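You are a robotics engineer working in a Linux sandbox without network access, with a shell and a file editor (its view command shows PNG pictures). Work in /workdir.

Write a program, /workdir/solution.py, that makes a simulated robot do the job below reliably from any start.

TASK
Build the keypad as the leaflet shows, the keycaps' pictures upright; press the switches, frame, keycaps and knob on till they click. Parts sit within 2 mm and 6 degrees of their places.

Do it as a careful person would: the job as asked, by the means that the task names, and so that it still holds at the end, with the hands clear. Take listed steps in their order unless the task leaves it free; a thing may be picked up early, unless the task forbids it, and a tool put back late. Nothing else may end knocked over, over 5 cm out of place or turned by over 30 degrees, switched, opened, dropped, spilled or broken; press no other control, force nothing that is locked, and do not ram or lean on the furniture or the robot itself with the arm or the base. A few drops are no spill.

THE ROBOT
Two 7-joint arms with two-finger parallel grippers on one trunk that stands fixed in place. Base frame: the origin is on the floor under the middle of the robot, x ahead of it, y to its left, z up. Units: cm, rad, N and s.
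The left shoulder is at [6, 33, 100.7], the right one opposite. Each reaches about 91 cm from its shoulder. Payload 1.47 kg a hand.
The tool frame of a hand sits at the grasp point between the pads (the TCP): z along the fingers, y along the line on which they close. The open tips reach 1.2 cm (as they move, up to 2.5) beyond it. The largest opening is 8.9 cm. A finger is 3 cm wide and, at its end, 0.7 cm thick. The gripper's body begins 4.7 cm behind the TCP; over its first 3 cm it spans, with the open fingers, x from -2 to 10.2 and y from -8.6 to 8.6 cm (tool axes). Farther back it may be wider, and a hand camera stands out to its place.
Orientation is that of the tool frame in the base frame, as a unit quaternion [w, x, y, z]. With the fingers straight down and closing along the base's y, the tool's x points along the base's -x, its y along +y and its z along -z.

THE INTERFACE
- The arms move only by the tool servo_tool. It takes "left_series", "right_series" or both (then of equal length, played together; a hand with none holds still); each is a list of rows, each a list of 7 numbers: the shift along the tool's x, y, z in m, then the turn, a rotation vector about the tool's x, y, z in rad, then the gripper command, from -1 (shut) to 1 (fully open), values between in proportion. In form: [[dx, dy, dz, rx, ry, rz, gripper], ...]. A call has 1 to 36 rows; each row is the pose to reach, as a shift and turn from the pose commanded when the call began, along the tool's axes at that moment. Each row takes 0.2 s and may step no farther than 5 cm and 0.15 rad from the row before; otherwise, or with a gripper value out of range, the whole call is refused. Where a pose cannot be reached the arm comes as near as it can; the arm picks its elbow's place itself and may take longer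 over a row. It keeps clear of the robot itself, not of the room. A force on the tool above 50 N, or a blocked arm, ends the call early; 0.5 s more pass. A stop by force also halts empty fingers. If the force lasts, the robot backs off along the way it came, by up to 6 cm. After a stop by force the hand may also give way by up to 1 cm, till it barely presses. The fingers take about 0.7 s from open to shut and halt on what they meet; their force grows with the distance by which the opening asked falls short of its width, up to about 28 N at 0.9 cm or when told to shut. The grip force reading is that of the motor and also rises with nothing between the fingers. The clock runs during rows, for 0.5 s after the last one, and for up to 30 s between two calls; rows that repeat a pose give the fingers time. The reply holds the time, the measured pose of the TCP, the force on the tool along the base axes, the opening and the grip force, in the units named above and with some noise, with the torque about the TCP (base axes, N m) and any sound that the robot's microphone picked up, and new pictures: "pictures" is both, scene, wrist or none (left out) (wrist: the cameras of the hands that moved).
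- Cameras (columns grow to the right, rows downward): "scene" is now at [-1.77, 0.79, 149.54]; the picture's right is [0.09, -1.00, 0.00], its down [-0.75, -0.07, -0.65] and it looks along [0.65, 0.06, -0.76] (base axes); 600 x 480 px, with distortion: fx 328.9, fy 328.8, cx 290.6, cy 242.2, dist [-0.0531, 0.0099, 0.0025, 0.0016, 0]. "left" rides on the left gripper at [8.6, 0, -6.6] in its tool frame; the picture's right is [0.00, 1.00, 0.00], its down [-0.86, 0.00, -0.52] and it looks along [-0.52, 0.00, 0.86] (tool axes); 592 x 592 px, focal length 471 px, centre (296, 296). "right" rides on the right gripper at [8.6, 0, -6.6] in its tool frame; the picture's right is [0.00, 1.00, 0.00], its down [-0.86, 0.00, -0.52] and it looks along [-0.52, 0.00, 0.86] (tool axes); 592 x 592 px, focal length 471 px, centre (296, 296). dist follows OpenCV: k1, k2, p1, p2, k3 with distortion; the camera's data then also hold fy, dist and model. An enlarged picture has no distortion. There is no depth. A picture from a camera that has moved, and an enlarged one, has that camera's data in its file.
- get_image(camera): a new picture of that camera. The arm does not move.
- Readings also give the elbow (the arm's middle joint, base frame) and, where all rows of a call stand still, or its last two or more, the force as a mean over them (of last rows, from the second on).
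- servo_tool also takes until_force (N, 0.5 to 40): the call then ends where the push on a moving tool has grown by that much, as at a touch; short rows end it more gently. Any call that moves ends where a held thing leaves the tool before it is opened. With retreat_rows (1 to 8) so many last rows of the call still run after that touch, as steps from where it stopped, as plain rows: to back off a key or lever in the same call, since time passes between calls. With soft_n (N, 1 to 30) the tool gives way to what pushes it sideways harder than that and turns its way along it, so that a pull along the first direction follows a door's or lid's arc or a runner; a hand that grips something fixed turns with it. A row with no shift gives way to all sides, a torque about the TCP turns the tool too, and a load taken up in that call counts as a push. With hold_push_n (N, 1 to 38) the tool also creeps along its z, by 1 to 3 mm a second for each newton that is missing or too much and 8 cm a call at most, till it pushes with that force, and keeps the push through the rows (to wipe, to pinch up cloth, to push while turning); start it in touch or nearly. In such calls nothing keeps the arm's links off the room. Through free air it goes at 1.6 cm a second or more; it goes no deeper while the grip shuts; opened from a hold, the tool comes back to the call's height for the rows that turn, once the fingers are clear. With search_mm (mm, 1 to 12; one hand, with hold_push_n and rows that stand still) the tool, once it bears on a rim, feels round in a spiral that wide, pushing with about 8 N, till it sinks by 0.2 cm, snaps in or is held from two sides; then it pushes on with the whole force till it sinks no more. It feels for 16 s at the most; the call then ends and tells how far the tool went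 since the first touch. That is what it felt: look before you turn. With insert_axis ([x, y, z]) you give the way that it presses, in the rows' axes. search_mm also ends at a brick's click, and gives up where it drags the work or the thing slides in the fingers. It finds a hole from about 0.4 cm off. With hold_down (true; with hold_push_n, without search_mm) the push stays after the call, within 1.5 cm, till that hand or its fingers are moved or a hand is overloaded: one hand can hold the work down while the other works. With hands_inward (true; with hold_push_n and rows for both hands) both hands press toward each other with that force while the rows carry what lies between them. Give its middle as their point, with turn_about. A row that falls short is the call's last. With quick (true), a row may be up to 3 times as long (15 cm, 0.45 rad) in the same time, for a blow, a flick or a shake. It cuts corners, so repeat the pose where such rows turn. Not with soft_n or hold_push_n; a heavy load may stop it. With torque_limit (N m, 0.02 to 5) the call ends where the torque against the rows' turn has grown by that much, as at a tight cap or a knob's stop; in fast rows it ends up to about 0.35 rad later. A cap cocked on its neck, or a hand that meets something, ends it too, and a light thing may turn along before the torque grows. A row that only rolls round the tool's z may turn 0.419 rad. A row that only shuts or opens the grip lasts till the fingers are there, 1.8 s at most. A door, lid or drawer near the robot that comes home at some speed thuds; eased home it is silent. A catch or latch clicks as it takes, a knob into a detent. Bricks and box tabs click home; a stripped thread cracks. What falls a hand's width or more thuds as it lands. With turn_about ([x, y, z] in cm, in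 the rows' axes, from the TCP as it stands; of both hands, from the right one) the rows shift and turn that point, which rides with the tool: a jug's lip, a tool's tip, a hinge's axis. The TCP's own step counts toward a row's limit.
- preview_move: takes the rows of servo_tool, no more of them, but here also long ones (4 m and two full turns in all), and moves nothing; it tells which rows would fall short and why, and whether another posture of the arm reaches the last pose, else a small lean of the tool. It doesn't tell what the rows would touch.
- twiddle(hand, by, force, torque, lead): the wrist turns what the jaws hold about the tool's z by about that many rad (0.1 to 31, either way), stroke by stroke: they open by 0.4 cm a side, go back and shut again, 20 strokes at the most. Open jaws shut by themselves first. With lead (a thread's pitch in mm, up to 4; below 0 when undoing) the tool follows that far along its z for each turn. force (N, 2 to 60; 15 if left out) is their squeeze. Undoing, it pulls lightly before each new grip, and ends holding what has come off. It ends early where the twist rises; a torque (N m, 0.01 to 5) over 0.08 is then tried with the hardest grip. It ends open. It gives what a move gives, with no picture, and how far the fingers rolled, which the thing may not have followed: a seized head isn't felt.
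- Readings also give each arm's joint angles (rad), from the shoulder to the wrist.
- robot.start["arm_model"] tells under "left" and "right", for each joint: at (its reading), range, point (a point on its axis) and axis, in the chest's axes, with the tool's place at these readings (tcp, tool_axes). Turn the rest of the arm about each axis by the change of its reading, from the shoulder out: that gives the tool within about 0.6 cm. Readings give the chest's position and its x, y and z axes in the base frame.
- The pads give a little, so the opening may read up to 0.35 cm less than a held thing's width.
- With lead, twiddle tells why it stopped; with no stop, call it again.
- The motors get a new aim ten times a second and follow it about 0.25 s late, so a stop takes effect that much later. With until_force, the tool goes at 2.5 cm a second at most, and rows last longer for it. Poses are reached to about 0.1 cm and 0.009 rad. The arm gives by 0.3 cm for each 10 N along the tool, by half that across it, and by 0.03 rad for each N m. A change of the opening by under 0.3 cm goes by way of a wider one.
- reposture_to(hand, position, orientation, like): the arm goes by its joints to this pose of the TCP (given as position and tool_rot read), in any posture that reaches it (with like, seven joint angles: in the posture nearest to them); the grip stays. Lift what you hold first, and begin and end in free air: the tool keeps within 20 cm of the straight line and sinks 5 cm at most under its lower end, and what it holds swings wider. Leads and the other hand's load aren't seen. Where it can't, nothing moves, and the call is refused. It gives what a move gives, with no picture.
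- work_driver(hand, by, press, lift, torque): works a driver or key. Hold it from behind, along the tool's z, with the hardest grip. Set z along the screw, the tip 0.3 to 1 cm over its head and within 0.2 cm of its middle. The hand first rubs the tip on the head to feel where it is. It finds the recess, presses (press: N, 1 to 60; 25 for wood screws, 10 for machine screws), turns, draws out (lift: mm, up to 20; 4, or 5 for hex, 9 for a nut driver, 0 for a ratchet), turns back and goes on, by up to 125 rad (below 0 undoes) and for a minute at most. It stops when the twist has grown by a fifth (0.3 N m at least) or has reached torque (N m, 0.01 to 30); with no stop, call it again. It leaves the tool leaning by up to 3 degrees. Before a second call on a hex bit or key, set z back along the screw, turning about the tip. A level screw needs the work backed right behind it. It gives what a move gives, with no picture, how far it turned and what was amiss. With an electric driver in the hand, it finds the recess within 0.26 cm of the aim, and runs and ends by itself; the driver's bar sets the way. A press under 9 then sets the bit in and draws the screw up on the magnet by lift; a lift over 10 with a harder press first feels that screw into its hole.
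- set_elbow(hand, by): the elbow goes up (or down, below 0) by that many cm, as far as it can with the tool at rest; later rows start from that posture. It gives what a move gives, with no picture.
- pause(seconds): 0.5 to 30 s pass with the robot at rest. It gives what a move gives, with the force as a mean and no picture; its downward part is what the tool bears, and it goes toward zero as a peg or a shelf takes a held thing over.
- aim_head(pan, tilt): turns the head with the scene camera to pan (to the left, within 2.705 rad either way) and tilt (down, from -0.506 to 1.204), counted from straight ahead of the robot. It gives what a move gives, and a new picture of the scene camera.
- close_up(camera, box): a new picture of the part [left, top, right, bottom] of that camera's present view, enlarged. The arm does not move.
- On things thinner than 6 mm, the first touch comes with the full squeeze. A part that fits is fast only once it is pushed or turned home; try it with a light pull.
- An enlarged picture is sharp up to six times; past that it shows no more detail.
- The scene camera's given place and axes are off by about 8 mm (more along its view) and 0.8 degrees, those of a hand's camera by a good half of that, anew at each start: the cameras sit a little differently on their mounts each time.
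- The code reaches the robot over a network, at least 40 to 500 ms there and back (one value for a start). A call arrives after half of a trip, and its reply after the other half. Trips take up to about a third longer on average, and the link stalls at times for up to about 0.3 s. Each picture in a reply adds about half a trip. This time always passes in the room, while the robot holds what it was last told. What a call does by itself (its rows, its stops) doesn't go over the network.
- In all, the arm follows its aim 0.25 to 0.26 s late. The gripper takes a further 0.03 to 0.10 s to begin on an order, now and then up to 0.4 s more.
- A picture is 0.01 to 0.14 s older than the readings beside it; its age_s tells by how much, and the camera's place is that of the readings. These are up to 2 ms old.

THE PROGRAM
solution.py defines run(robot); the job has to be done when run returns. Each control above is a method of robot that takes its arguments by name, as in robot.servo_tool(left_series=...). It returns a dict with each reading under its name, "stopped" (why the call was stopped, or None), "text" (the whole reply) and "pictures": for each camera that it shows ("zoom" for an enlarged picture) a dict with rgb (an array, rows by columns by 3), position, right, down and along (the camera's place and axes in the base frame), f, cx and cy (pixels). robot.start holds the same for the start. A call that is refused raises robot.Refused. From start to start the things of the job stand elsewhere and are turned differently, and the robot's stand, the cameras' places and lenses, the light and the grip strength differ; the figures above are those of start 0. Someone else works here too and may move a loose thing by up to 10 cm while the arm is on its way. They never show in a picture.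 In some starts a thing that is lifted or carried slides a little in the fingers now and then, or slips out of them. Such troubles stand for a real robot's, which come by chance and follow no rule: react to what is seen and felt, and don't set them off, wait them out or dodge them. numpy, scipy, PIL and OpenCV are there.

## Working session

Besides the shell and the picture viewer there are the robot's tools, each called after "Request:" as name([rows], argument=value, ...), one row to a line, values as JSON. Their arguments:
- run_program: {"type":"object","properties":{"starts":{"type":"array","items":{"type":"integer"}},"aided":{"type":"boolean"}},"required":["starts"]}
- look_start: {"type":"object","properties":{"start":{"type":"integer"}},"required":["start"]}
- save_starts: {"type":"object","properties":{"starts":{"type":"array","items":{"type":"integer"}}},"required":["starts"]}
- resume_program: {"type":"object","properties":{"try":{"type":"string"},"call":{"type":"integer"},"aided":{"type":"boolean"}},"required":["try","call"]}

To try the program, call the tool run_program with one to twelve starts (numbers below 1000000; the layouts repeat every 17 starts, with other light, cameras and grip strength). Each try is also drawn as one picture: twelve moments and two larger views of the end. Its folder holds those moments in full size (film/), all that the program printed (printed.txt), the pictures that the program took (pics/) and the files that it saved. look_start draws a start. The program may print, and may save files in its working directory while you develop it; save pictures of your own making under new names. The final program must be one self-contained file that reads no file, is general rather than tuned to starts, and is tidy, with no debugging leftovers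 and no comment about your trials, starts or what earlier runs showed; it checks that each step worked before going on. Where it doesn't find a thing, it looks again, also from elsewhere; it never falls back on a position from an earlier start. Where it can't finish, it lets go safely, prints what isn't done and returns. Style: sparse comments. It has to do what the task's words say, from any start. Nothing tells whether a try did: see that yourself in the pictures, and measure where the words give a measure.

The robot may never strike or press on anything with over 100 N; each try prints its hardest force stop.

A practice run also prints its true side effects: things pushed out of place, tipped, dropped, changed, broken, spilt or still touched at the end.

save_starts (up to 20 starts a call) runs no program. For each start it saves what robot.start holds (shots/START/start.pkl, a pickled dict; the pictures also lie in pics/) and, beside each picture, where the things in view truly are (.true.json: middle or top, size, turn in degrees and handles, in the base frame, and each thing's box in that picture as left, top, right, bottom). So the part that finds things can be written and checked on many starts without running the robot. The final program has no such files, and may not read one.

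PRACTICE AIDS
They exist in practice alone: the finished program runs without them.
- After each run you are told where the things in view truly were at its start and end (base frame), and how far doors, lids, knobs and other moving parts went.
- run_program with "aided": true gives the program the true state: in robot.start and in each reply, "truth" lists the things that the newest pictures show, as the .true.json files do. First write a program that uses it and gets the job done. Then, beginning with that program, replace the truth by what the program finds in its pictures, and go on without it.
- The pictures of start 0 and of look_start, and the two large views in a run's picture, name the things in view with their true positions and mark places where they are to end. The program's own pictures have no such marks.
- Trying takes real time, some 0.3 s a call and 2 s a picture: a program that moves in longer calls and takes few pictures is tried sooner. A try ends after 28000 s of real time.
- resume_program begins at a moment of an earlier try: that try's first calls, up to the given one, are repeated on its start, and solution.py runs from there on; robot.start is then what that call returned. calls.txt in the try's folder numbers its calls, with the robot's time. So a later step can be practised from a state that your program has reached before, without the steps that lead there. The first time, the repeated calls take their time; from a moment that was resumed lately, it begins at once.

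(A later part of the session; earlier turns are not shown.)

```bash
cd /workdir && cat src/e_find.py
```

```text
# ---------------------------------------------------------------- finding things

ICON_MATCH = 0.74


def peaks(score, count, radius, floor=0.0):
    """The highest separate maxima, as (row, column)."""
    score, found = score.astype(np.float32), []
    while len(found) < count and score.max() > floor:
        row, column = np.unravel_index(score.argmax(), score.shape)
        found.append((row, column))
        cv2.circle(score, (int(column), int(row)), int(radius), float(floor), -1)
    return found


def search(part, view, centre, span, count=2):
    """Likely poses of the part standing level within span of the centre, from the directions of edges."""
    shape, top, cell = part.shape, part.face[0, 2], 0.2 if part.long else 0.05
    n, half = 2 * int(span / cell) + 1, int((1.3 if part.long else 2.5) * shape.radius / cell)
    xs = (np.arange(n + 2 * half) - n // 2 - half) * cell
    image, valid = view.rectify(shift(*centre + top * UP), xs, xs)
    smooth = cv2.GaussianBlur(image, (0, 0), 0.5 if part.long else 1.0)
    gx, gy = (cv2.Sobel(smooth, cv2.CV_32F, a, 1 - a) / 8 for a in (1, 0))
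    xx, yy, xy = (gx * gx).sum(2), (gy * gy).sum(2), (gx * gy).sum(2)
    c, s = (cv2.GaussianBlur(m / (xx + yy + 0.001) * valid, (0, 0), 0.7) for m in (yy - xx, -2 * xy))
    maps = [(c * np.cos(a) + s * np.sin(a)).astype(np.float32) for a in np.arange(16) * np.pi / 8]
    colour = (part.likeness(tints(image - view.grey)) * valid).astype(np.float32) if part.long else None

    def shifted(layers, P):
        total = np.zeros((n, n), np.float32)
        for layer, (x, y) in zip(layers, np.clip(np.rint((P - centre)[:, :2] / cell).astype(int) + half, 0, 2 * half)):
            total += layer[y:y + n, x:x + n]
        return total / len(P)

    best, turn = np.zeros((n, n), np.float32), np.zeros((n, n))
    for yaw in np.arange(0, max(part.period, 0.01), 0.05 if part.long else 0.1):
        T = flat(*centre, yaw)
        weights = np.cumsum(shape.weights * ~hidden(shape.points, apply(inv(T), view.cam[:3, 3]), shape.solids))
        k = np.searchsorted(weights, np.linspace(0.005, 0.995, 100) * weights[-1])
        P, Q = (view.onto(apply(T, shape.points[k] + d * shape.tangents[k]), centre[2] + top) for d in (0, 0.01))
        score = shifted([maps[a] for a in np.rint(np.arctan2(*(Q - P).T[1::-1]) * 16 / np.pi).astype(int) % 16], P)
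        if part.long:
            score *= shifted(itertools.repeat(colour), apply(T, part.face))
        turn[score > best], best = yaw, np.maximum(best, score)
    return [flat(*centre + (xs[c + half], xs[r + half], 0), turn[r, c]) for r, c in peaks(best, count, 0.8 / cell, 0.1)]


def find(part, view, centre, span):
    """The best match of the part in the view, standing level within span of the centre: its pose and a score."""
    if part.name in ICONS and not part.tilt:
        icon, T, score = read_icon(view, centre, span)
        return (part.refit(T, [view], 0.15)[0], score) if icon == part.name and score > ICON_MATCH else (None, 0.0)
    flips = (0, np.pi) if part.period > 4 else (0,)
    found = [part.refit(T @ flat(0, 0, 0, flip), [view]) for T in search(part, view, centre, span) for flip in flips]
    return max(found + [(None, 0.0)], key=lambda f: f[1])


def tumble(form, T, views):
    """Like refit, for a part that may lean on something; it takes views from several sides."""
    level = form.refit(T, views, 0.2)
    if level[1] > 0.8:
        return level
    turns, middle = (RX, RY, RZ) if form.period else (RX, RY), shift(z=form.face[0, 2] / 2)
    for freedoms, reach in (((TX, TY, TZ), 0.8), (turns + (TX, TY, TZ), 0.3), ((TX, TY, TZ) + turns, 0.2)) * 2:
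        T, agree = fit(form.shape, T, views, freedoms, reach, pivot=T @ middle)
    score = agree * form.credit(T, views)
    return (T, score) if score > level[1] + 0.1 and T[2, 2] > 0.8 else level


def recognise(kinds, views, place):
    """The small part that lies near the place, upright or not: its kind, form, pose and score."""
    patch = place + np.array([(x, y, 0.9) for x in np.linspace(-1, 1, 9) for y in np.linspace(-1, 1, 9)])
    colours = np.vstack([tints(view.sample(view.project(patch)[0], view.log) - view.grey) for view in views])
    best = (-np.inf, None, None, None, 0.0)
    for part in kinds:
        for form in part.forms if (part.likeness(colours) > 0.5).mean() > 0.12 else ():
            starts = [T for T, _ in (find(form, view, place, 1.2) for view in views) if T is not None]
            if starts:
                T, score = max((form.refit(T, views, 0.2) for T in starts), key=lambda f: f[1])
                if len(views) > 1:
                    T, score = tumble(form, T, views)
                # Of two forms that both fit, the one that explains more edges is right.
                edges = sum(Edges(form.shape, T, view, 0.05).weight.sum() for view in views)
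                best = max(best, ((score - 0.4) * edges ** 0.5, part, form, T, score), key=lambda b: b[0])
                if score > 0.85 and part.period:
                    break
    return best[1:]


@functools.cache
def icon_template(icon, yaw, cell):
    image, fine = np.zeros((2 * int(0.66 / cell) * 4 + 4,) * 2, np.float32), cell / 4
    turn = flat(0, 0, 0, yaw)[:2, :2]
    cv2.fillPoly(image, [np.rint(np.array(c) @ turn.T / 100 / fine + len(image) / 2 - 0.5).astype(np.int32) for c in ICONS[icon]], 1)
    return cv2.GaussianBlur(cv2.resize(image, None, fx=0.25, fy=0.25, interpolation=cv2.INTER_AREA), (0, 0), 0.7)


def read_icon(view, centre, span):
    """The keycap picture that fits best near the centre: its name, the cap's pose and the correlation."""
    cell = 0.04
    xs = np.arange(-span - 0.7, span + 0.7, cell)
    image = view.rectify(shift(*centre + CAP_TOP * UP), xs, xs)[0]
    white = np.exp(image - view.grey).min(2).astype(np.float32)
    found = []
    for icon, yaw in itertools.product(ICONS, np.arange(60) * np.pi / 30):
        template = icon_template(icon, yaw, cell)
        _, score, _, (column, row) = cv2.minMaxLoc(cv2.matchTemplate(white, template, cv2.TM_CCOEFF_NORMED))
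        half = len(template) // 2
        found.append((icon, flat(*centre + (xs[column + half], xs[row + half], 0), yaw), score))
    return max(found, key=lambda f: f[2])


def wooden(tint):
    return (tint[..., 1] > 0.1) & (tint[..., 2] > 0.08) & (tint[..., 2] < 0.7)


def large(mask, cell):
    """The patches of the mask that are larger than any small part."""
    _, labels, stats, _ = cv2.connectedComponentsWithStats(mask.astype(np.uint8), connectivity=4)
    return mask & (stats[labels, cv2.CC_STAT_AREA] * cell ** 2 > 10)


def standouts(view, outlines, thorough=False):
    """Small things that stand out from the table, outside the outlines: (place, score)."""
    cell, span = 0.2, 52
    origin, xs = np.r_[view.tool[:2, 3] - span, TABLE + 0.8], np.arange(0, 2 * span, cell)
    image, valid = view.rectify(shift(*origin), xs, xs)
    image = np.where(valid[..., None], image - view.grey, 0)
    ground = cv2.medianBlur(np.clip(image * 100 + 128, 0, 255).astype(np.uint8), 31).astype(np.float32) / 100 - 1.28
    odd = np.minimum(1, norm(tints(image - ground) / (0.55, 0.3, 0.3), 2)).astype(np.float32)
    if not thorough:
        odd[large(wooden(tints(image)), cell)] = 0
    for corners in outlines:
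        cv2.fillConvexPoly(odd, cv2.convexHull(np.rint((view.onto(corners, origin[2]) - origin)[:, :2] / cell).astype(np.int32)), 0)
    radius = np.hypot(*np.mgrid[-14:15, -14:15]) * cell
    disc, ring = radius < 0.9, (radius > 1.8) & (radius < 2.7)
    score = cv2.filter2D(odd, -1, disc / disc.sum() - ring / ring.sum())
    score *= np.exp(-0.5 * ((tints(ground) / (0.6, 0.2, 0.2)) ** 2).sum(2))
    score *= cv2.erode(valid.astype(np.uint8), disc.astype(np.uint8))
    score = cv2.GaussianBlur(score, (0, 0), 1.5)
    return [(np.r_[origin[:2] + (xs[c], xs[r]), TABLE], score[r, c])
            for r, c in peaks(score, 25, 2 / cell, 0.3 if thorough else 0.42)]


def strip_evidence(view, T):
    """Above 0 where the view shows the case's brass strip on the -y side of T, below 0 where it speaks against that."""
    total, eye = 0.0, apply(inv(T), view.cam[:3, 3])
    for side in (-1, 1):
        if side * eye[1] - 2.6 > 0.3 * eye[2]:
            tones = [view.tint(apply(T, [(x, 2.6 * side, 0.8) for x in xs]))
                     for xs in (np.linspace(-4, 4, 9), (-6.5, -6, -5.5), (5.5, 6, 6.5))]
            if all(t is not None for t in tones) and max(tones[1][2], tones[2][2]) < 0.15:
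                total -= side * (tones[0][2] - (tones[1][2] + tones[2][2]) / 2 - 0.15)
    return total


class Bench:
    """A map of the table: where fixed things stand, and how far the parts were spread."""
    CELL, SIZE = 0.25, 480

    def __init__(self, hub, views):
        self.origin = np.r_[hub[:2] - self.CELL * self.SIZE / 2, TABLE + 0.4]
        xs, seen, wood = np.arange(self.SIZE) * self.CELL, 0, 0
        for view in views:
            image, valid = view.rectify(shift(*self.origin), xs, xs)
            seen, wood = seen + valid, wood + (valid & wooden(tints(image - view.grey)))
        self.fixed = large(wood >= 0.4 * seen, self.CELL)

    def cells(self, P):
        return np.clip(np.rint((P - self.origin)[..., :2] / self.CELL), 0, self.SIZE - 1).astype(np.int32)

    def distances(self, blocked):
        """A function that tells how far points are from the blocked cells; it is below 0 inside them."""
        field = sum(s * self.CELL * cv2.distanceTransform(m.astype(np.uint8), cv2.DIST_L2, 5)
                    for s, m in ((1, ~blocked), (-1, blocked)))
        return lambda P: field[self.cells(P)[..., 1], self.cells(P)[..., 0]]

    def covered(self, outlines):
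        mask = np.zeros(self.fixed.shape, np.uint8)
        for corners in outlines:
            cv2.fillConvexPoly(mask, cv2.convexHull(self.cells(corners)), 1)
        return mask > 0

    def room(self, outlines):
        return self.distances(self.fixed | self.covered(outlines))

    def depth(self, points):
        return self.distances(~self.covered([points]))
```

```bash
cd /workdir && cat src/f_job.py
```

```text
# ---------------------------------------------------------------- the job

CRUISE = TABLE + 11
GAP = 1.4


class Grasp:
    """A way to hold a part: the tool's pose in the part's frame, and the part's width between the fingers."""

    def __init__(self, tool, width, lean=0.0):
        self.tool, self.width, self.lean = tool, width, lean

    def footprint(self):
        """Points, in the tool's frame, of the open fingers' ends."""
        xs = np.linspace(-1.5, 1.5 if abs(self.lean) < 0.2 else 0.3, 5)
        ys = (self.width + GAP) / 2 + np.array([0, 0.7])
        return np.array([(x, s * y, 2.4) for x in xs for y in ys for s in (-1, 1)])

    def body(self):
        """Corners of the gripper's body and camera, in the tool's frame."""
        half = 4.2 + (self.width + GAP) / 2
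        return np.array([(x, s * y, z) for x, y, z in ((-2, half, -4.7), (10.2, 4, -4.7), (12, 3, -8)) for s in (-1, 1)])


def upright_grasp(x, y, z, yaw, width):
    return Grasp(tool_pose((x, y, z + tip_length(width)), yaw), width)


def leaning_grasp(yaw, lean, width):
    """A grasp with the fingers' lower corners, reaching away from under the camera."""
    T = tool_pose((0, 0, 0), yaw, -lean)
    return Grasp(shift(*0.52 * UP - apply(T, (-1.1, 0, tip_length(width) - 0.4))) @ T, width, lean)


def fitting_grasps(part):
    """The grasps with which the part can be fitted, in the frame of its seat."""
    x, z, width = part.grip
    if part.long and part.at[2, 3] < TABLE + 1:
        z = max(z, 0.0)
    return [upright_grasp(x, 0, z, yaw, width) for yaw in ((0,) if part.name == "board" else (0, np.pi))]


def moving_grasps(part):
    """The grasps with which the part can be put elsewhere."""
    if part.name == "case":
        return [upright_grasp(0, y, 0.65, yaw, 1.25) for y in (-1.975, 1.975) for yaw in (0, np.pi)]
    if part.name == "frame":
        return [Grasp(pose((0, y, 0.35), (np.sign(y) * -lean, 0, 0)) @ upright_grasp(0, 0, 0, yaw, 1.45).tool, 1.45, lean)
                for y in (-1.97, 1.97) for yaw in (0, np.pi) for lean in (0, 0.1, 0.2, 0.3)]
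    if part.long:
        return fitting_grasps(part)
    z, width = min(part.grip[1], 0.4), part.grip[2]
    grasps = [upright_grasp(*x * heading(yaw)[:2], z, yaw, width)
              for yaw in np.arange(4) * np.pi / 2 for x in (-0.7, 0, 0.7)]
    for yaw, lean in itertools.product(np.arange(16) * np.pi / 8, (0.7, 0.85, 1.0)):
        across = width * (abs(np.cos(yaw)) + abs(np.sin(yaw))) if part.period else width
        grasps.append(leaning_grasp(yaw, lean, across))
    return grasps


class Job:
    def __init__(self, robot):
        self.robot = robot
        self.hands = [Hand(robot, "left"), Hand(robot, "right")]
        self.parts = make_parts()
        self.case, self.loose, self.built = self.parts[0], self.parts[1:], []
        self.keypad = self.case.shape
        self.bench = self.inside = self.site = None
        self.hand = right = self.hands[1]
        ahead = 68 * heading(robot.start["head pan, tilt"][0])
        self.hub = right.shoulder + heading(right.bearing(ahead)) * min(54, norm((ahead - right.shoulder)[:2]))
        self.hub[2] = TABLE + 28

    # ------------------------------------------------------------ moving about

    def rest_pose(self, hand):
        return tool_pose((56, 38, 102), 0.9) if hand.side > 0 else tool_pose((46, -29, 110), -0.3)

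    def park(self, hand):
        if not hand.parked:
            hand.opening = 2.0
            self.fly(hand, self.inward(hand, raised(hand.aim, max(0, TABLE + 20 - hand.aim[2, 3]))))
            hand.travel(self.rest_pose(hand))
            hand.set_tuck(hand.tucks[0] + 0.05)
            hand.parked = True

    def use(self, hand):
        """Makes this the working hand; the other one waits aside."""
        if hand is not self.hand:
            self.park(self.hand)
        self.hand, hand.parked = hand, False
        if not hand.calibrated:
            self.set_camera(hand)

    def within_reach(self, hand, T, slack):
        for _ in range(80):
            if hand.slack(T) >= slack:
                break
            far = norm((T[:3, 3] - hand.shoulder)[:2]) > 45
            T = shift(*heading(hand.bearing(T[:3, 3])) * (-0.5 if far else 0.5)) @ T
        return T

    def inward(self, hand, T):
        """A pose near T at which the hand can turn without leaving the area that is known to be open."""
        for _ in range(12):
            if self.inside is None or self.inside(T[:3, 3]) > 4:
                break
            way = (self.hub - T[:3, 3]) * (1, 1, 0)
            T = shift(*way / norm(way)) @ T
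        return self.within_reach(hand, T, 1.5)

    def fly(self, hand, T):
        """Takes the empty hand to T over everything."""
        start, end = (raised(P, max(0, CRUISE - P[2, 3])) for P in (hand.aim, T))
        hand.pass_by(self.within_reach(hand, start, 0.5), self.inward(hand, start))
        hand.travel(self.inward(hand, end))
        hand.pass_by(self.within_reach(hand, end, min(0.5, hand.slack(T))), T)

    def carry(self, hand, part, held, T):
        """Takes the part to T, keeping it just clear of what lies on the way."""
        things = [p.corners(p.at) if not p.long else apply(p.at, p.shape.points) for p in self.known(part)]
        things = np.vstack(things + [apply(self.case.at, self.keypad.points)] * (part is not self.case))
        outline = np.vstack([apply(held, part.shape.points[::3]), [(x, y, 2.5) for x in (-1.5, 1.5) for y in (-2, 2)]])
        below = hand.aim[2, 3] - apply(hand.aim, outline)[:, 2].min()

        def floor(P):
            near = norm(things[:, None, :2] - apply(P, outline[::2])[:, :2], 2).min(1) < 3.5
            return things[near, 2].max(initial=RACK) + below + 0.6

        hand.go(raised(hand.aim, max(0.5, floor(hand.aim) - hand.aim[2, 3])), step=1.0)
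        for stop in (self.inward(hand, hand.aim), self.inward(hand, T), T):
            if stop is T or norm((stop - hand.aim)[:2, 3]) + norm(rotvec(inv(stop) @ hand.aim)) > 0.3:
                hand.travel(raised(stop, RACK + below + 0.6 - stop[2, 3]), 2.5, floor)
        hand.go(T, step=1.0)

    # ------------------------------------------------------------ finding the parts

    def known(self, but=None):
        return [p for p in self.loose if p.at is not None and p is not but]

    def outlines(self, but=None, margin=0.0):
        return [p.corners(p.at, margin) for p in self.known(but) + [self.case] if p is not but and p.at is not None]

    def look_round(self, hand, place, count):
        views, hand.opening = [], 8.9
        for k in range(count):
            self.fly(hand, tool_pose(place, hand.bearing(place) + hand.side * (0.2 + 2 * np.pi * k / (count + 0.4))))
            views.append(hand.look())
        return views

    def spot_long(self, part, views, levels):
        """Searches the views for a long part, away from those that are known."""
        best = 0.4
        for view, z in itertools.product(views, levels):
            T, score = find(part, view, np.r_[view.tool[:2, 3] - 14 * view.tool[:2, 0], z], 32)
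            others = [p for p in self.known(part) + [self.case] if p.long and p.at is not None and p is not part]
            if score > best and all(norm((T - p.at)[:2, 3]) > 2.5 for p in others):
                best, part.at = score, T
            if best > 0.7:
                break

    def spot_small(self, hand, views, thorough=False):
        """Takes a close look at everything small in the views that is not yet known."""
        marks = sorted(((score, k, place) for k, view in enumerate(views)
                        for place, score in standouts(view, self.outlines(margin=0.8), thorough)), key=lambda m: -m[0])
        places = []
        for _, k, place in marks:
            reachable = min(norm((place - h.shoulder)[:2]) for h in self.hands) < 89
            likely = norm(place[:2]) > 44 and norm(place - self.case.at[:3, 3]) < 50
            if reachable and (likely or thorough) and all(norm(place - other) > 1.8 for _, other in places):
                places.append((k, place))
        for batch in (places[:13], places[13:24]):
            for k, place in sorted(batch, key=lambda m: -m[0]):
                if any(p.at is None for p in self.loose if not p.long):
                    hand.travel(views[k].tool)
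                    self.identify(hand.look(self.loose[-1].corners(shift(*place), 0.9)), place)

    def identify(self, view, place):
        kinds = {p.name: p for p in self.loose if not p.long}
        icon, T, score = read_icon(view, place, 1.1)
        names = [icon] if score > ICON_MATCH else ["switch", "knob"]
        found = [(*find(kinds[name], view, place, 1.1), name) for name in names if name in kinds]
        T, score, name = max(found + [(None, 0.0, None)], key=lambda f: f[1])
        if score > 0.4 and not any(norm((T - p.at)[:2, 3]) < 1.2 for p in self.known()):
            same = [p for p in self.loose if p.name == name]
            free = [p for p in same if p.at is None]
            if free or len(same) == 1:
                (free or same)[0].at = T

    def locate(self, part, near):
        """Looks for a part from several places, first around where it should be."""
        part.at = None
        places = [near, self.hub] + [self.hub + 16 * heading(a) for a in np.arange(4) * np.pi / 2]
        for k, place in enumerate(places):
            hand = min((h for h in self.hands if h.calibrated), key=lambda h: norm(place - h.shoulder))
            self.use(hand)
            T = self.inward(hand, self.within_reach(hand, tool_pose((*place[:2], TABLE + 24), 0), 4))
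            views = self.look_round(hand, T[:3, 3], 8 if k == 1 else 4)
            if part.long:
                self.spot_long(part, views, (TABLE,) if part is self.case else (RACK, TABLE))
            else:
                self.spot_small(hand, views, k > 1)
            if part.at is not None:
                return
        raise Trouble(f"the {part.name} is not found")

    def set_camera(self, hand):
        """Finds how the hand's camera sits, from views all round the keypad."""
        views, hand.opening = [], 8.9
        for k in range(6):
            place = apply(self.case.at, (3.0 * (k % 3 - 1), 0, 16 if k % 2 else 10))
            T = tool_pose(place, hand.bearing(place) + hand.side * (0.3 + k))
            self.fly(hand, self.within_reach(hand, T, 1.5))
            views.append(hand.look())
        self.case.at = calibrate(hand, self.keypad, self.case.at, views)
        hand.calibrated = True
        return views

    def survey(self):
        left, right = self.hands
        left.unfold(self.rest_pose(left))
        left.parked = True
        right.unfold(tool_pose(self.hub, right.bearing(self.hub) - 0.2))
        views = []
        for offset in (0, 12, -12):
            views += self.look_round(right, self.hub + offset * heading(right.bearing(self.hub) + np.pi / 2), 8)
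            self.spot_long(self.case, views[-8:], (TABLE,))
            if self.case.at is not None:
                break
        else:
            raise Trouble("the case is not found")
        close = self.set_camera(right)
        if sum(strip_evidence(view, self.case.at) for view in views + close) < 0:
            self.case.at = self.case.at @ flat(0, 0, 0, np.pi)
        self.bench = Bench(self.hub, views + close)
        for part in self.loose:
            if part.long:
                self.spot_long(part, views[::-1], (RACK,))
        self.spot_small(right, views)
        for part in self.loose:
            if part.at is None:
                self.mark_area(np.vstack(self.outlines()))
                self.locate(part, np.mean([p.at[:3, 3] for p in self.known() if p.long == part.long] + [self.hub], 0))
        self.mark_area(np.vstack(self.outlines()))
        board = self.parts[2]
        for part in self.loose:
            if part.long:
                part.at = part.nearest(part.at, yaw_of(board.at))

    def mark_area(self, points):
        """The table is sure to be there between the parts, and the air to be free between them and the robot."""
        self.area = points
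        self.on_table = self.bench.depth(points)
        self.inside = self.bench.depth(np.vstack([points, self.hub] + [h.shoulder for h in self.hands]))

    def see_keypad(self, hand, view=None, others=()):
        """Brings the keypad's pose up to date; False if it was not where it had been."""
        for reach in (0.3, 0.8):
            T, agree = fit(self.keypad, self.case.at, [view or hand.look()], reach=reach, others=others)
            if agree > 0.5:
                self.case.at = T
                return True
        return False

    # ------------------------------------------------------------ taking and putting down

    def cost(self, hand, T, grasp, room):
        """How awkward it is to grasp with the tool at T; from 10 up it is not safe."""
        slack = min(hand.slack(T), hand.slack(raised(T, 3)))
        clear = room(apply(T, grasp.footprint())).min()
        beyond = -self.inside(apply(T, grasp.body())).min()
        return (40 * (slack < 0.6) + 0.5 * max(0, 5 - slack) + 10 * (clear < 0.3) + 4 * max(0, 1.2 - clear)
                + 20 * (beyond > 7.5) + 0.5 * max(0, beyond - 4) + 2 * (abs(hand.roll(T) - 0.1) > 2.8)
                + 0.4 * (hand is not self.hand))

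    def workers(self):
        return [h for h in self.hands if h.calibrated]

    def plan_fitting(self, part):
        """The best hand, pose of the part (of those that look alike) and grasp, with their cost."""
        room, plans = self.bench.room(self.outlines(part)), []
        turns = np.arange(0, 2 * np.pi - 0.01, part.period or np.pi / 6) if not part.long else [0]
        for hand, turn, grasp in itertools.product(self.workers(), turns, fitting_grasps(part)):
            at = part.at @ flat(0, 0, 0, turn)
            take, give = at @ grasp.tool, self.case.at @ shift(*part.seat) @ grasp.tool
            cost = self.cost(hand, take, grasp, room if not part.long else lambda P: np.full(len(P), 9))
            cost += 0.2 * abs(hand.roll(take) - hand.roll(give)) + 2 * (abs(hand.roll(give) - 0.1) > 2.8)
            plans.append((cost + 40 * (hand.slack(give) < 1), hand, at, grasp))
        return min(plans, key=lambda p: p[0])

    def plan_moving(self, part):
        room = self.bench.room(self.outlines(part)) if part.name != "frame" else lambda P: np.full(len(P), 9)
        plans = [(self.cost(hand, part.at @ grasp.tool, grasp, room) + 2 * grasp.lean
                  + (0 if part.long else 6 * (grasp.width - part.grip[2])), hand, part.at, grasp)
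                 for hand, grasp in itertools.product(self.workers(), moving_grasps(part))]
        return min(plans, key=lambda p: p[0])

    def take(self, hand, part, at, grasp):
        """Looks at the part from close by and grips it; gives its pose in the tool's frame."""
        self.use(hand)
        hand.opening = grasp.width + GAP
        self.fly(hand, self.within_reach(hand, raised(at @ grasp.tool, 6 if part.long else 4), 0.6))
        T, score = find(part, hand.look(part.corners(at, 1.2)), at[:3, 3], 1.5)
        if score < 0.35:
            part.at = None
            raise Trouble(f"the {part.name} is not where it was")
        part.at = part.nearest(T, yaw_of(at))
        if norm((part.at - at)[:2, 3]) > 1 or abs(wrap(yaw_of(part.at) - yaw_of(at))) > 0.3:
            raise Trouble(f"the {part.name} has moved")
        G = part.at @ grasp.tool
        over = part.size[2] + 0.5 - (G[2, 3] - 2.5 - part.at[2, 3]) if not part.long else 1.5
        hand.go(raised(G, max(over, 1.5)), step=2)
        if not hand.move(G, step=0.3, until_force=4) and hand.tool[2, 3] > G[2, 3] + 0.15:
            raise Trouble(f"the fingers met something beside the {part.name}")
        hand.settle(G, [(0, 0, 2.5)], 0.1, 0.06, 6)
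        held = inv(hand.tool) @ part.at
        hand.open_to(grasp.width - (0.7 if part.release else 0.9), 4)
        if not -0.4 < hand.width - (grasp.width if part.long else part.grip[2]) < 0.2 + (grasp.lean > 0.5) * 0.6:
            raise Trouble(f"the {part.name} is not gripped as it should be")
        nominal = inv(grasp.tool)
        if abs(grasp.lean) < 0.01:
            held[:3, :3], held[1, 3] = nominal[:3, :3], nominal[1, 3]
        return held

    def let_go(self, hand, width):
        hand.open_to(width, 4)
        hand.go(raised(hand.aim, 0.6), step=0.3)
        hand.go(self.within_reach(hand, raised(hand.aim, 4), 0.5), step=1.5)

    def put(self, hand, part, held, T):
        """Sets the held part down at T."""
        G = T @ inv(held)
        self.carry(hand, part, held, raised(G, 2.4 if T[2, 3] < RACK else 0.8))
        hand.go(raised(G, 0.8), step=1.0)
        hand.move(raised(G, -0.15), step=0.15, until_force=2.5)
        part.at = T
        self.let_go(hand, hand.width + GAP)

    def free_place(self, hand, part):
        """A level pose for the part on bare table, well within reach."""
        room = self.bench.room(self.outlines(part) + ([self.case.corners(self.site)] if self.site is not None else []))
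        grid = np.array([(x, y, 0) for x in np.arange(-36, 36.0) for y in np.arange(-36, 36.0)]) + (*self.hub[:2], TABLE)
        far = norm((grid - hand.shoulder)[:, :2], 1)
        cost = (0.04 * norm(grid - part.at[:3, 3], 1) + 2 * np.maximum(0, 4.2 - room(grid))
                + 2 * np.maximum(0, 1 - self.on_table(grid)) + np.maximum(0, far - 66) + np.maximum(0, 48 - far))
        return flat(*grid[cost.argmin()], yaw_of(part.at))

    def relocate(self, part):
        """Puts the part where it is easy to take."""
        cost, hand, at, grasp = self.plan_moving(part)
        if cost > 40:
            raise Trouble(f"the {part.name} is out of reach")
        held = self.take(hand, part, at, grasp)
        if part.name == "frame":
            T = part.at.copy()
            T[:3, 3] -= 11 * T[:3, 1] * np.sign(T[:3, 1] @ (T[:3, 3] - hand.shoulder))
            self.put(hand, part, held, T)
        else:
            self.put(hand, part, held, self.free_place(hand, part))

    # ------------------------------------------------------------ the case

    def choose_site(self):
        """A place for the case that the hands reach well, facing the robot, with the fewest parts in the way."""
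        hands = {min(self.hands, key=lambda h: norm(p.at[:3, 3] - h.shoulder)) for p in self.loose}
        for hand in hands:
            if not hand.calibrated:
                self.use(hand)
        small = np.array([p.at[:3, 3] for p in self.loose if not p.long])
        room = self.bench.room([p.corners(p.at) for p in self.loose if p.long])
        grid = np.array([(x, y, 0) for x in np.arange(-25, 25.0) for y in np.arange(-25, 25.0)]) + (*self.hub[:2], TABLE)
        rim = np.array([(x, y, 0) for x in np.linspace(-7.6, 7.6, 9) for y in (-2.6, 0, 2.6)])
        front, sites = np.arctan2(self.hub[1], self.hub[0]) - np.pi / 2, []
        for turn in np.linspace(-1.5, 1.5, 13):
            R = flat(0, 0, 0, front + turn)
            P = grid[:, None] + apply(R, rim)
            far = np.array([norm((P[:, [4, 22]] - h.shoulder)[..., :2], 2) for h in hands])
            gap = norm(np.maximum(0, np.abs(apply(inv(R), small - grid[:, None])[..., :2]) - (7.6, 2.6)), 2)
            cost = (0.7 * abs(turn) + 3 * np.maximum(0, far.max((0, 2)) - 66) + 3 * np.maximum(0, 44 - far.min((0, 2)))
                    + 6 * np.maximum(0, 2 - room(P).min(1)) + 4 * np.maximum(0, -1 - self.on_table(P).min(1))
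                    + (3 * (gap < 2.6) + 0.4 * np.clip(4 - gap, 0, 1.4)).sum(1))
            sites.append((cost.min(), shift(*grid[cost.argmin()]) @ R))
        self.site = min(sites, key=lambda s: s[0])[1]

    def in_the_way(self):
        return [p for p in self.known() if not p.long
                and norm(np.maximum(0, np.abs(apply(inv(self.site), p.at[:3, 3])[:2]) - (7.6, 2.6))) < 2.6]

    def place_case(self):
        _, hand, at, grasp = self.plan_moving(self.case)
        self.put(hand, self.case, self.take(hand, self.case, at, grasp), self.site)
        self.check_keypad(hand)

    def check_keypad(self, hand):
        hand.opening = 8.9
        place = apply(self.case.at, (0, 0, 11))
        self.fly(hand, tool_pose(place, min((yaw_of(self.case.at) + s * np.pi / 2 for s in (-1, 1)),
                                            key=lambda yaw: abs(hand.roll(tool_pose(place, yaw)) - hand.joints[6]))))
        view = hand.look()
        if not self.see_keypad(hand, view):
            raise Trouble("the keypad is not where it was")
        return view

    # ------------------------------------------------------------ fitting

    def sight(self, hand, part, held):
        """Looks at the held part over its seat; gives its pose in the tool's frame, or None if it has slid."""
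        seat = shift(*part.seat)
        aside = 0 if not part.long else 6 * np.sign(apply(inv(self.case.at), hand.aim[:3, 3])[1])
        self.carry(hand, part, held, self.case.at @ shift(0, aside, 5 if part.long else 3) @ seat @ inv(held))
        view = hand.look()
        close = view if part.long else hand.look(np.vstack([part.corners(hand.tool @ held, 0.5),
                                                            part.corners(self.case.at @ seat, 1.5)]))
        T, agree = fit(part.shape, hand.tool @ held, [close], part.freedoms, 0.25)
        if not self.see_keypad(hand, view, [(part.shape, T)]):
            raise Trouble("the keypad is not where it was")
        slide = inv(hand.tool @ held) @ T
        if agree < 0.45 or norm(slide[:3, 3]) > 0.2:
            return None
        if not part.long:
            self.case.at = fit(self.keypad, self.case.at, [close], (TX, TY), 0.05, [(part.shape, T)])[0]
        return inv(hand.tool) @ T

    def touch(self, hand, x, yaw, height):
        """Feels the keypad with the shut fingers; gives by how much it is higher there than it should be."""
        G = self.case.at @ tool_pose((x, 0, height + tip_length(0)), yaw)
        G = min((G, G @ flat(0, 0, 0, np.pi)), key=lambda T: abs(hand.roll(T) - hand.joints[6]))
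        hand.opening = 0
        hand.go(raised(hand.aim, max(0, TABLE + 7.5 - hand.aim[2, 3])))
        hand.travel(raised(G, TABLE + 7.5 - G[2, 3]))
        hand.go(raised(G, 1.5), step=2)
        hand.move(raised(G, 0.4), step=0.3, until_force=2.5)
        if not hand.stopped:
            hand.move(raised(G, -0.3), step=0.08, until_force=2.5)
        return hand.tool[2, 3] - G[2, 3]

    def lay(self, hand, part, held):
        G = self.case.at @ shift(z=part.release) @ inv(held)
        ends = apply(held, [(-6.4, 0, 0), (6.4, 0, 0)])
        hand.go(raised(G, 3), raised(G, part.entry - part.release), step=1.5)
        hand.settle(raised(G, part.entry - part.release), ends, 0.045)
        if hand.move(G, step=0.3, until_force=3):
            hand.settle(G, ends, 0.03, 0.05)
        self.let_go(hand, part.grip[2] + 0.7)
        top = part.seat[2] + part.face[0, 2]
        spots = {"pad": (-4.3, 4.3), "board": (-4.3, 2.3), "plate": (-5.5, 3.2)}[part.name]
        highs = [self.touch(hand, x, np.pi / 2 * (part.name == "plate"), top) for x in spots]
        if max(np.abs(highs)) > 0.12:
            raise Trouble(f"the {part.name} does not lie flat in its place")

    def press(self, hand, part, held):
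        G = self.case.at @ shift(*part.seat) @ inv(held)
        marks = apply(held, [(-6.4, 0, 0), (6.4, 0, 0)] if part.long else [(0, 0, 0)])
        start, clicks = raised(G, part.entry - part.seat[2]), hand.clicks
        hand.go(raised(G, 3), start, step=1.5)
        hand.settle(start, marks, 0.04 if part.long else 0.025)
        P("    home z", round(G[2, 3] - 72, 2))
        for force in (3.0 + 2, 8, 10, 10):
            if hand.clicks == clicks:
                hand.move(raised(G, -1), step=0.1, until_force=force)
        self.let_go(hand, part.grip[2] + 0.9)
        if hand.clicks == clicks:
            print(f"the {part.name} did not click")

    def install(self, part):
        cost, hand, at, grasp = self.plan_fitting(part)
        if cost >= 10:
            self.relocate(part)
            cost, hand, at, grasp = self.plan_fitting(part)
        held = self.take(hand, part, at, grasp)
        seen = self.sight(hand, part, held)
        if seen is None:
            self.put(hand, part, held, self.free_place(hand, part))
            raise Trouble(f"the {part.name} slid in the fingers")
        (self.lay if part.release else self.press)(hand, part, seen)
        self.loose.remove(part)
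        self.built.append(part)
        self.keypad = self.keypad.plus(part.shape, part.seat)

    def attempt(self, part, step):
        """Does a step, finding the part anew after each mishap."""
        for _ in range(4):
            near = part.at[:3, 3]
            try:
                return step()
            except Trouble as trouble:
                print(trouble)
                if STRICT:
                    raise
                self.let_go(self.hand, max(self.hand.opening, self.hand.width + 1))
                if part.at is None:
                    self.locate(part, near)
        raise Trouble(f"the {part.name} could not be fitted")

    def steps(self):
        if self.bench is None:
            yield self.survey
        if self.site is None:
            yield self.choose_site
        for part in self.in_the_way():
            yield lambda: self.attempt(part, lambda: self.relocate(part))
        if norm(self.case.at - self.site) > 1:
            yield lambda: self.attempt(self.case, self.place_case)
        for part in list(self.loose):
            yield lambda: self.attempt(part, lambda: self.install(part))
        yield lambda: self.park(self.hand)
STRICT = False
```

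```bash
cd /workdir && cat src/x_dev.py src/x_exp.py
```

```text
import pickle, time, sys, os, traceback
np.set_printoptions(precision=2,suppress=True,linewidth=170)
LOG=[]; OUT=[]
def P(*a): OUT.append(' '.join(map(str,a)))
class Rec:
    def __init__(s,robot): s._r=robot; s.start=robot.start; s.Refused=robot.Refused; s.n=0; s.seen=[]; s.t=0
    def __getattr__(s,k):
        f=getattr(s._r,k)
        def g(**kw):
            r=f(**kw); s.n+=1; s.t=r.get('time_s',s.t)
            if r.get('truth'): s.seen=r['truth']
            q=dict(r)
            if q.get('pictures'): q['pictures']={c:{**p,'rgb':cv2.imencode('.jpg',p['rgb'],[1,97])[1]} for c,p in q['pictures'].items()}
            LOG.append((k,kw,q))
            ex=[l for l in r['text'].split('\n') if not l.startswith(('time_s','left_','right_','chest','head pan','left joints','right joints')) and "stops so far" not in l and "times; it has" not in l and 'as much as was asked' not in l]
            if kw.get('until_force',0)>4.5 or 'hold_push_n' in kw:
                h='left' if 'left_series' in kw else 'right'; ex=[f"uf{kw.get('until_force')} z{r[h+'_position'][2]-72:.2f} F{r[h+'_ft_force']} M{r[h+'_ft_torque']} w{r[h+'_grip_width']}"]+[e[:70] for e in ex]
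            if ex and k not in('get_image','close_up'): P('      #',s.n,k,' / '.join(ex)[:200])
            return r
        return g
def desc(T): return 'None' if T is None else f"{T[:3,3].round(2)}rv{np.degrees(rotvec(T)).round(1)}"
def short(a):
    if isinstance(a,Part): return a.name
    if isinstance(a,Hand): return a.name[0].upper()
    if isinstance(a,Grasp): return f'G(w{a.width:.2f},l{a.lean:.2f})'
    if isinstance(a,np.ndarray): return desc(a) if a.shape==(4,4) else str(a.round(2)) if a.size<7 else '.'
    if isinstance(a,(tuple,list)): return '('+','.join(map(short,a))+')' if len(a)<6 else '.'
    if isinstance(a,(float,np.floating)): return f'{a:.3f}'
    if isinstance(a,(str,int,bool,type(None),np.bool_)): return str(a)
    return '.'
REC=[None]
def trace(owner,name,args=True,ind='  '):
    f=getattr(owner,name) if not isinstance(owner,dict) else owner[name]
    def g(*a,**k):
        try: r=f(*a,**k)
        except Trouble as e: P(ind+name,REC[0].n,'TROUBLE',e); raise
        P(ind+name,REC[0].n,*([short(x) for x in a if short(x)!='.'] if args else []),'->',short(r)); return r
    if isinstance(owner,dict): owner[name]=g
    else: setattr(owner,name,g)
def truth_near(job,part,T):
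    ts=[t for t in REC[0].seen if t['name'] not in('parts rest','leaflet') and norm(np.subtract(t['centre'][:2],T[:2,3]))<9]
    out=[]
    for t in ts:
        c=apply(inv(T),t['centre']); out.append(f"{t['name'].split()[-1]}({c[0]:.1f},{c[1]:.1f},z{t['foot_top_z'][0]-72:.1f}-{t['foot_top_z'][1]-72:.1f},y{np.degrees(wrap(np.radians(t['yaw'])-yaw_of(T))):.0f},t{t['tilt']})")
    P('    truth',*out)
def run(robot):
    rec=REC[0]=Rec(robot); t0=time.process_time()
    trace(Job,'identify',True,'    ')
    for n in 'take put sight touch plan_fitting plan_moving locate see_keypad set_camera'.split(): trace(Job,n,n in('take','put','locate','plan_fitting','plan_moving','touch'))
    trace(Hand,'settle',False,'    ')
    trace(globals(),'find',True,'    ')
    f0=fit
    def fit2(shape,T,views,*a,**k):
        r=f0(shape,T,views,*a,**k)
        if sys._getframe(1).f_code.co_name in DEV_FITS: P('    fit',sys._getframe(1).f_code.co_name,desc(inv(T)@r[0]),round(r[1],2))
        return r
    globals()['fit']=fit2
    try: main(rec)
    except Exception: P(traceback.format_exc()[-900:]); print(traceback.format_exc()[-120:])
    finally:
        pickle.dump(LOG,open('log.pkl','wb')); open('trace.txt','w').write('\n'.join(OUT)+'\n'); print('calls',rec.n,'cpu',round(time.process_time()-t0))
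DEV_FITS=('sight','see_keypad','press','lay','seated','held_pose')
def checkpoint(job,k):
    st={'parts':[p.at for p in job.parts],'built':[job.parts.index(p) for p in job.built],'mounts':[(h.mount,h.calibrated,h.parked,h.opening) for h in job.hands],'hand':job.hands.index(job.hand),'site':job.site,'hub':job.hub,
        'bench':job.bench and (job.bench.origin,job.bench.fixed),'area':getattr(job,'area',None),'start':{k:v for k,v in REC[0].start.items() if k in('arm_model','chest position','head pan, tilt','pictures')}}
    pickle.dump(st,open(f'cp{REC[0].n+BASE[0]}.pkl','wb')); P('== checkpoint',REC[0].n+BASE[0],'t',REC[0].t,k)
BASE=[0]
def restore(robot,path):
    st=pickle.load(open(path,'rb')); robot.start={**robot.start,**st['start']}; job=Job(robot); BASE[0]=int(path.split('cp')[-1][:-4])
    for p,T in zip(job.parts,st['parts']): p.at=T
    for i in st['built']:
        p=job.parts[i]; job.loose.remove(p); job.built.append(p); job.keypad=job.keypad.plus(p.shape,p.seat)
    for h,m in zip(job.hands,st['mounts']): h.mount,h.calibrated,h.parked,h.opening=m
    job.hand=job.hands[st['hand']]; job.site=st['site']; job.hub=st['hub']
    job.bench=Bench.__new__(Bench); job.bench.origin,job.bench.fixed=st['bench']; job.mark_area(st['area'])
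    return job
def main(robot):
    job=restore(robot,RESUME) if RESUME else Job(robot)
    for k,step in enumerate(job.steps()):
        step(); checkpoint(job,len(job.built))
        if job.built: truth_near(job,None,job.case.at)
        if k==0 and not RESUME:
            for h in job.hands: P('mount',desc(inv(MOUNT)@h.mount))
            for p in job.parts: P('  ',p.name,desc(p.at))
        if len(job.built)>=STOP_AT: break
def tgrasp(lean,width,h,x=0.0):
    T=tool_pose((0,0,0),np.pi,lean)
    return shift(*(x,0,h)-apply(T,(-1.1,0,tip_length(width)-0.4)))@T
def main(robot):
    job=restore(robot,RESUME); hand=job.hands[1]; job.use(hand)
    def truth(name,p):
        t=min((t for t in robot.seen if name in t['name']),key=lambda t:norm(np.subtract(t['centre'][:2],p[:2]))); P('TRUTH',robot.n,t['name'],t['centre'],t['foot_top_z'],t['tilt'],t['yaw']); return np.r_[t['centre'][:2],72],t
    def photos(name,p,n=3):
        for k in range(n):
            hand.opening=3.4; job.fly(hand,tool_pose(p+(0,0,7),hand.bearing(p)+np.pi+(k-1)*(n>1)*1.9)); hand.look(job.loose[-1].corners(shift(*p),0.9)); p,t=truth(name,p)
        return p,t
    def flip(p,yaw,w,l0,h0,l1,dest,x=0.0):
        G=flat(*p,yaw)@tgrasp(l0,w,h0,x); hand.opening=w+1.4
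        job.fly(hand,raised(G,4)); hand.go(raised(G,1.5)); hand.move(G,step=0.3,until_force=4); hand.settle(G,[(0,0,2.5)],0.1,0.06,4)
        hand.open_to(w-0.9,4); P('width',hand.width)
        hand.go(raised(hand.aim,3),step=1.5)
        R=flat(*dest,hand.bearing(dest))@tgrasp(l1,w,0.5)
        hand.travel(raised(R,3.5),2.5); hand.go(raised(R,1.2),step=1); hand.move(raised(R,-0.1),step=0.15,until_force=2.5); P('release above',hand.tool[2,3]-R[2,3],hand.joints,hand.force)
        hand.open_to(hand.width+1.4,4); hand.go(raised(hand.aim,4),step=1.5)
    sw=min((p for p in job.loose if p.name=='switch'),key=lambda p:norm(p.at[:2,3]-(66,-23)))
    cap=min((p for p in job.loose if p.name in ICONS),key=lambda p:norm(p.at[:2,3]-(56,-14)))
    for part,name,dest in((job.parts[-1],'knob',(62,-17,72)),(cap,'keycap',(60,-12,72)),(sw,'switch',(62,-24,72))):
        dest=np.array(dest,float); w=part.grip[2]; p=part.at[:3,3]; yaw=yaw_of(part.nearest(part.at,hand.bearing(p))) if name!='keycap' else hand.bearing(p)+wrap(yaw_of(part.at)-hand.bearing(p),np.pi/2)
        for k in range(2):
            flip(p,yaw,w,-1.05,0.55 if k==0 else 0.7,0.33,dest); p,t=photos(name,dest); yaw=hand.bearing(dest)
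        for k in range(3):
            if t['tilt']<10: break
            flip(p,yaw,w,0.2,0.95,-1.05,dest,-0.3 if name=='keycap' and t['tilt']<150 else 0); p,t=photos(name,dest,1)
```

```bash
cd /workdir && grep -A6 "home z" runs/022_start6/trace.txt | grep -E "home z|uf" | cut -c1-170 | sed -n '1,12p;26,45p'; grep -n "0\.3\b" exp*.py | grep -i "open_to" | head; cat tr.sh ed.py; sed -n 1,60p lib.py
```

```text
    home z 4.29
      # 274 servo_tool uf5.0 z4.73 F[-0.2, 0.4, -0.2] M[0.01, -0.03, 0.02] w1.53
      # 275 servo_tool uf8 z4.59 F[0.9, -0.8, -0.1] M[-0.07, 0.01, 0.01] w1.53
      # 276 servo_tool uf10 z4.55 F[-0.3, -0.3, -0.4] M[-0.03, -0.04, 0.01] w1.53
      # 277 servo_tool uf10 z4.54 F[-0.9, -1.0, 0.1] M[0.0, -0.02, 0.0] w1.53
    home z 4.31
      # 299 servo_tool uf5.0 z4.78 F[1.8, -0.5, 0.5] M[0.05, -0.04, 0.01] w1.57
      # 300 servo_tool uf8 z4.60 F[0.4, -0.4, 0.1] M[-0.01, 0.01, 0.04] w1.57
      # 301 servo_tool uf10 z4.58 F[0.6, -1.5, 0.4] M[-0.01, 0.02, 0.02] w1.57
      # 302 servo_tool uf10 z4.56 F[-0.5, -1.2, 0.5] M[0.02, -0.02, 0.01] w1.57
    home z 4.34
      # 332 servo_tool uf5.0 z4.82 F[0.5, 0.4, 1.1] M[0.04, 0.01, -0.03] w1.58
    home z 3.91
      # 483 servo_tool uf5.0 z3.96 F[-0.3, -0.1, -0.7] M[0.1, 0.01, 0.06] w5.43 / heard: snap / stops so far: 1
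    home z 5.02
      # 531 servo_tool uf5.0 z5.34 F[0.2, 0.3, 1.2] M[-0.03, 0.03, 0.04] w1.77 / heard: snap / stops so far: 1
    home z 5.04
      # 566 servo_tool uf5.0 z5.29 F[-0.3, -0.5, 0.6] M[0.03, 0.02, -0.01] w1.81 / heard: snap / stops so far: 1
    home z 5.05
      # 585 servo_tool uf5.0 z5.32 F[0.0, 0.1, 0.6] M[0.0, -0.01, 0.03] w1.77 / heard: snap / stops so far: 1
    home z 5.02
      # 605 servo_tool uf5.0 z5.32 F[0.0, 0.1, 0.2] M[0.02, 0.02, 0.01] w1.81 / heard: snap / stops so far: 1
    home z 5.04
      # 627 servo_tool uf5.0 z5.35 F[0.6, -0.2, 0.5] M[-0.01, 0.0, 0.01] w1.8 / heard: snap / stops so far: 1
    home z 5.3
      # 649 servo_tool uf5.0 z5.34 F[-0.3, 0.0, 1.4] M[-0.03, 0.02, -0.02] w2.05 / heard: snap / stops so far: 1
# sh tr.sh run pattern before after
grep -v "^    find\|identify\|^  see_keypad\|settle.*True\|^   [a-z]* \[" runs/$1/trace.txt | sed 's/servo_tool//; s/the commanded pose.*//; s/rv\[ *-\?0\. *-\?0\. */y[/g; s/  */ /g' | cut -c1-170 | grep -E -m ${5:-9} -B${3:-3} -A${4:-3} "$2"
import sys
def sub(f,old,new,count=1):
    p=f'/workdir/src/{f}.py'; s=open(p).read()
    if s.count(old)<1: raise SystemExit(f'NOT FOUND in {f}: {old[:70]}')
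    if count==1 and s.count(old)>1: raise SystemExit(f'AMBIGUOUS in {f}: {old[:70]}')
    open(p,'w').write(s.replace(old,new))
def between(f,a,b,new):
    p=f'/workdir/src/{f}.py'; s=open(p).read(); i=s.index(a); j=s.index(b,i+1) if b else len(s)
    open(p,'w').write(s[:i]+new+s[j:])
import pickle, numpy as np, cv2, sys, glob, json, time
np.set_printoptions(precision=3,suppress=True,linewidth=170)
for f in ('a_geom','b_shapes0','b_shapes1','c_vision','d_hand','e_parts','e_find','f_job'): exec(compile(open(f'/workdir/src/{f}.py').read(),f,'exec'))
class Eye:
    def __init__(s): s.mount=MOUNT.copy()
def toolT(r,h):
    q=r[h+'_tool_rot']; T=np.eye(4); T[:3,:3]=Rotation.from_quat([q[1],q[2],q[3],q[0]]).as_matrix(); T[:3,3]=r[h+'_position']; return T
def desc(T): return 'None' if T is None else f"{T[:3,3].round(3)}rv{np.degrees(rotvec(T)).round(2)}"
def eyes_of(run,cp=None):
    E={'left':Eye(),'right':Eye()}; fs=sorted(glob.glob(f'/workdir/runs/{run}/cp*.pkl'),key=lambda f:int(f.split('cp')[-1][:-4]))
    if fs:
        st=pickle.load(open(fs[-1],'rb')); E['left'].mount=st['mounts'][0][0]; E['right'].mount=st['mounts'][1][0]
    return E
def load(run,eyes=None,lo=0,hi=1e9):
    eyes=eyes or eyes_of(run); out={}; last=None
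    for n,(k,kw,r) in enumerate(pickle.load(open(f'/workdir/runs/{run}/log.pkl','rb')),1):
        if 'left_position' in r: last=r
        for c,p in (r.get('pictures') or {}).items():
            if not lo<=n<=hi: continue
            h=kw['camera']; p={**p,'rgb':cv2.imdecode(p['rgb'],1)} if p['rgb'].ndim<3 else p
            v=View(p,toolT(last,h),last[h+'_grip_width'],eyes[h]); v.hand=h; v.truth=r.get('truth'); v.n=n; out[n]=v
    return out
def draw(v,items=(),k=1,gain=None):
    im=v.rgb[:,:,::-1].astype(np.float32); im=np.clip(im*(gain or 115/im.mean()),0,255).astype(np.uint8)
    im=cv2.resize(im,None,fx=k,fy=k,interpolation=cv2.INTER_CUBIC if k>1 else cv2.INTER_AREA)
    for sh,T,*o in items:
        e=Edges(sh,T,v,0.1,o[0] if o else ())
        for u in e.uv: cv2.circle(im,tuple(np.rint(((u+.5)*k-.5)*8).astype(int)),6,(0,0,255),-1,cv2.LINE_AA,3)
    cv2.putText(im,str(v.n),(4,16),0,0.55,(0,255,255),1)
    return im
def sheet(ims,cols,path='/workdir/v/a.png'):
    ims=list(ims); ims+=[ims[0]*0]*(-len(ims)%cols); cv2.imwrite(path,np.vstack([np.hstack(ims[i:i+cols]) for i in range(0,len(ims),cols)]))
def tpose(t): return flat(t['centre'][0],t['centre'][1],t['foot_top_z'][0],np.radians(t['yaw']))
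```

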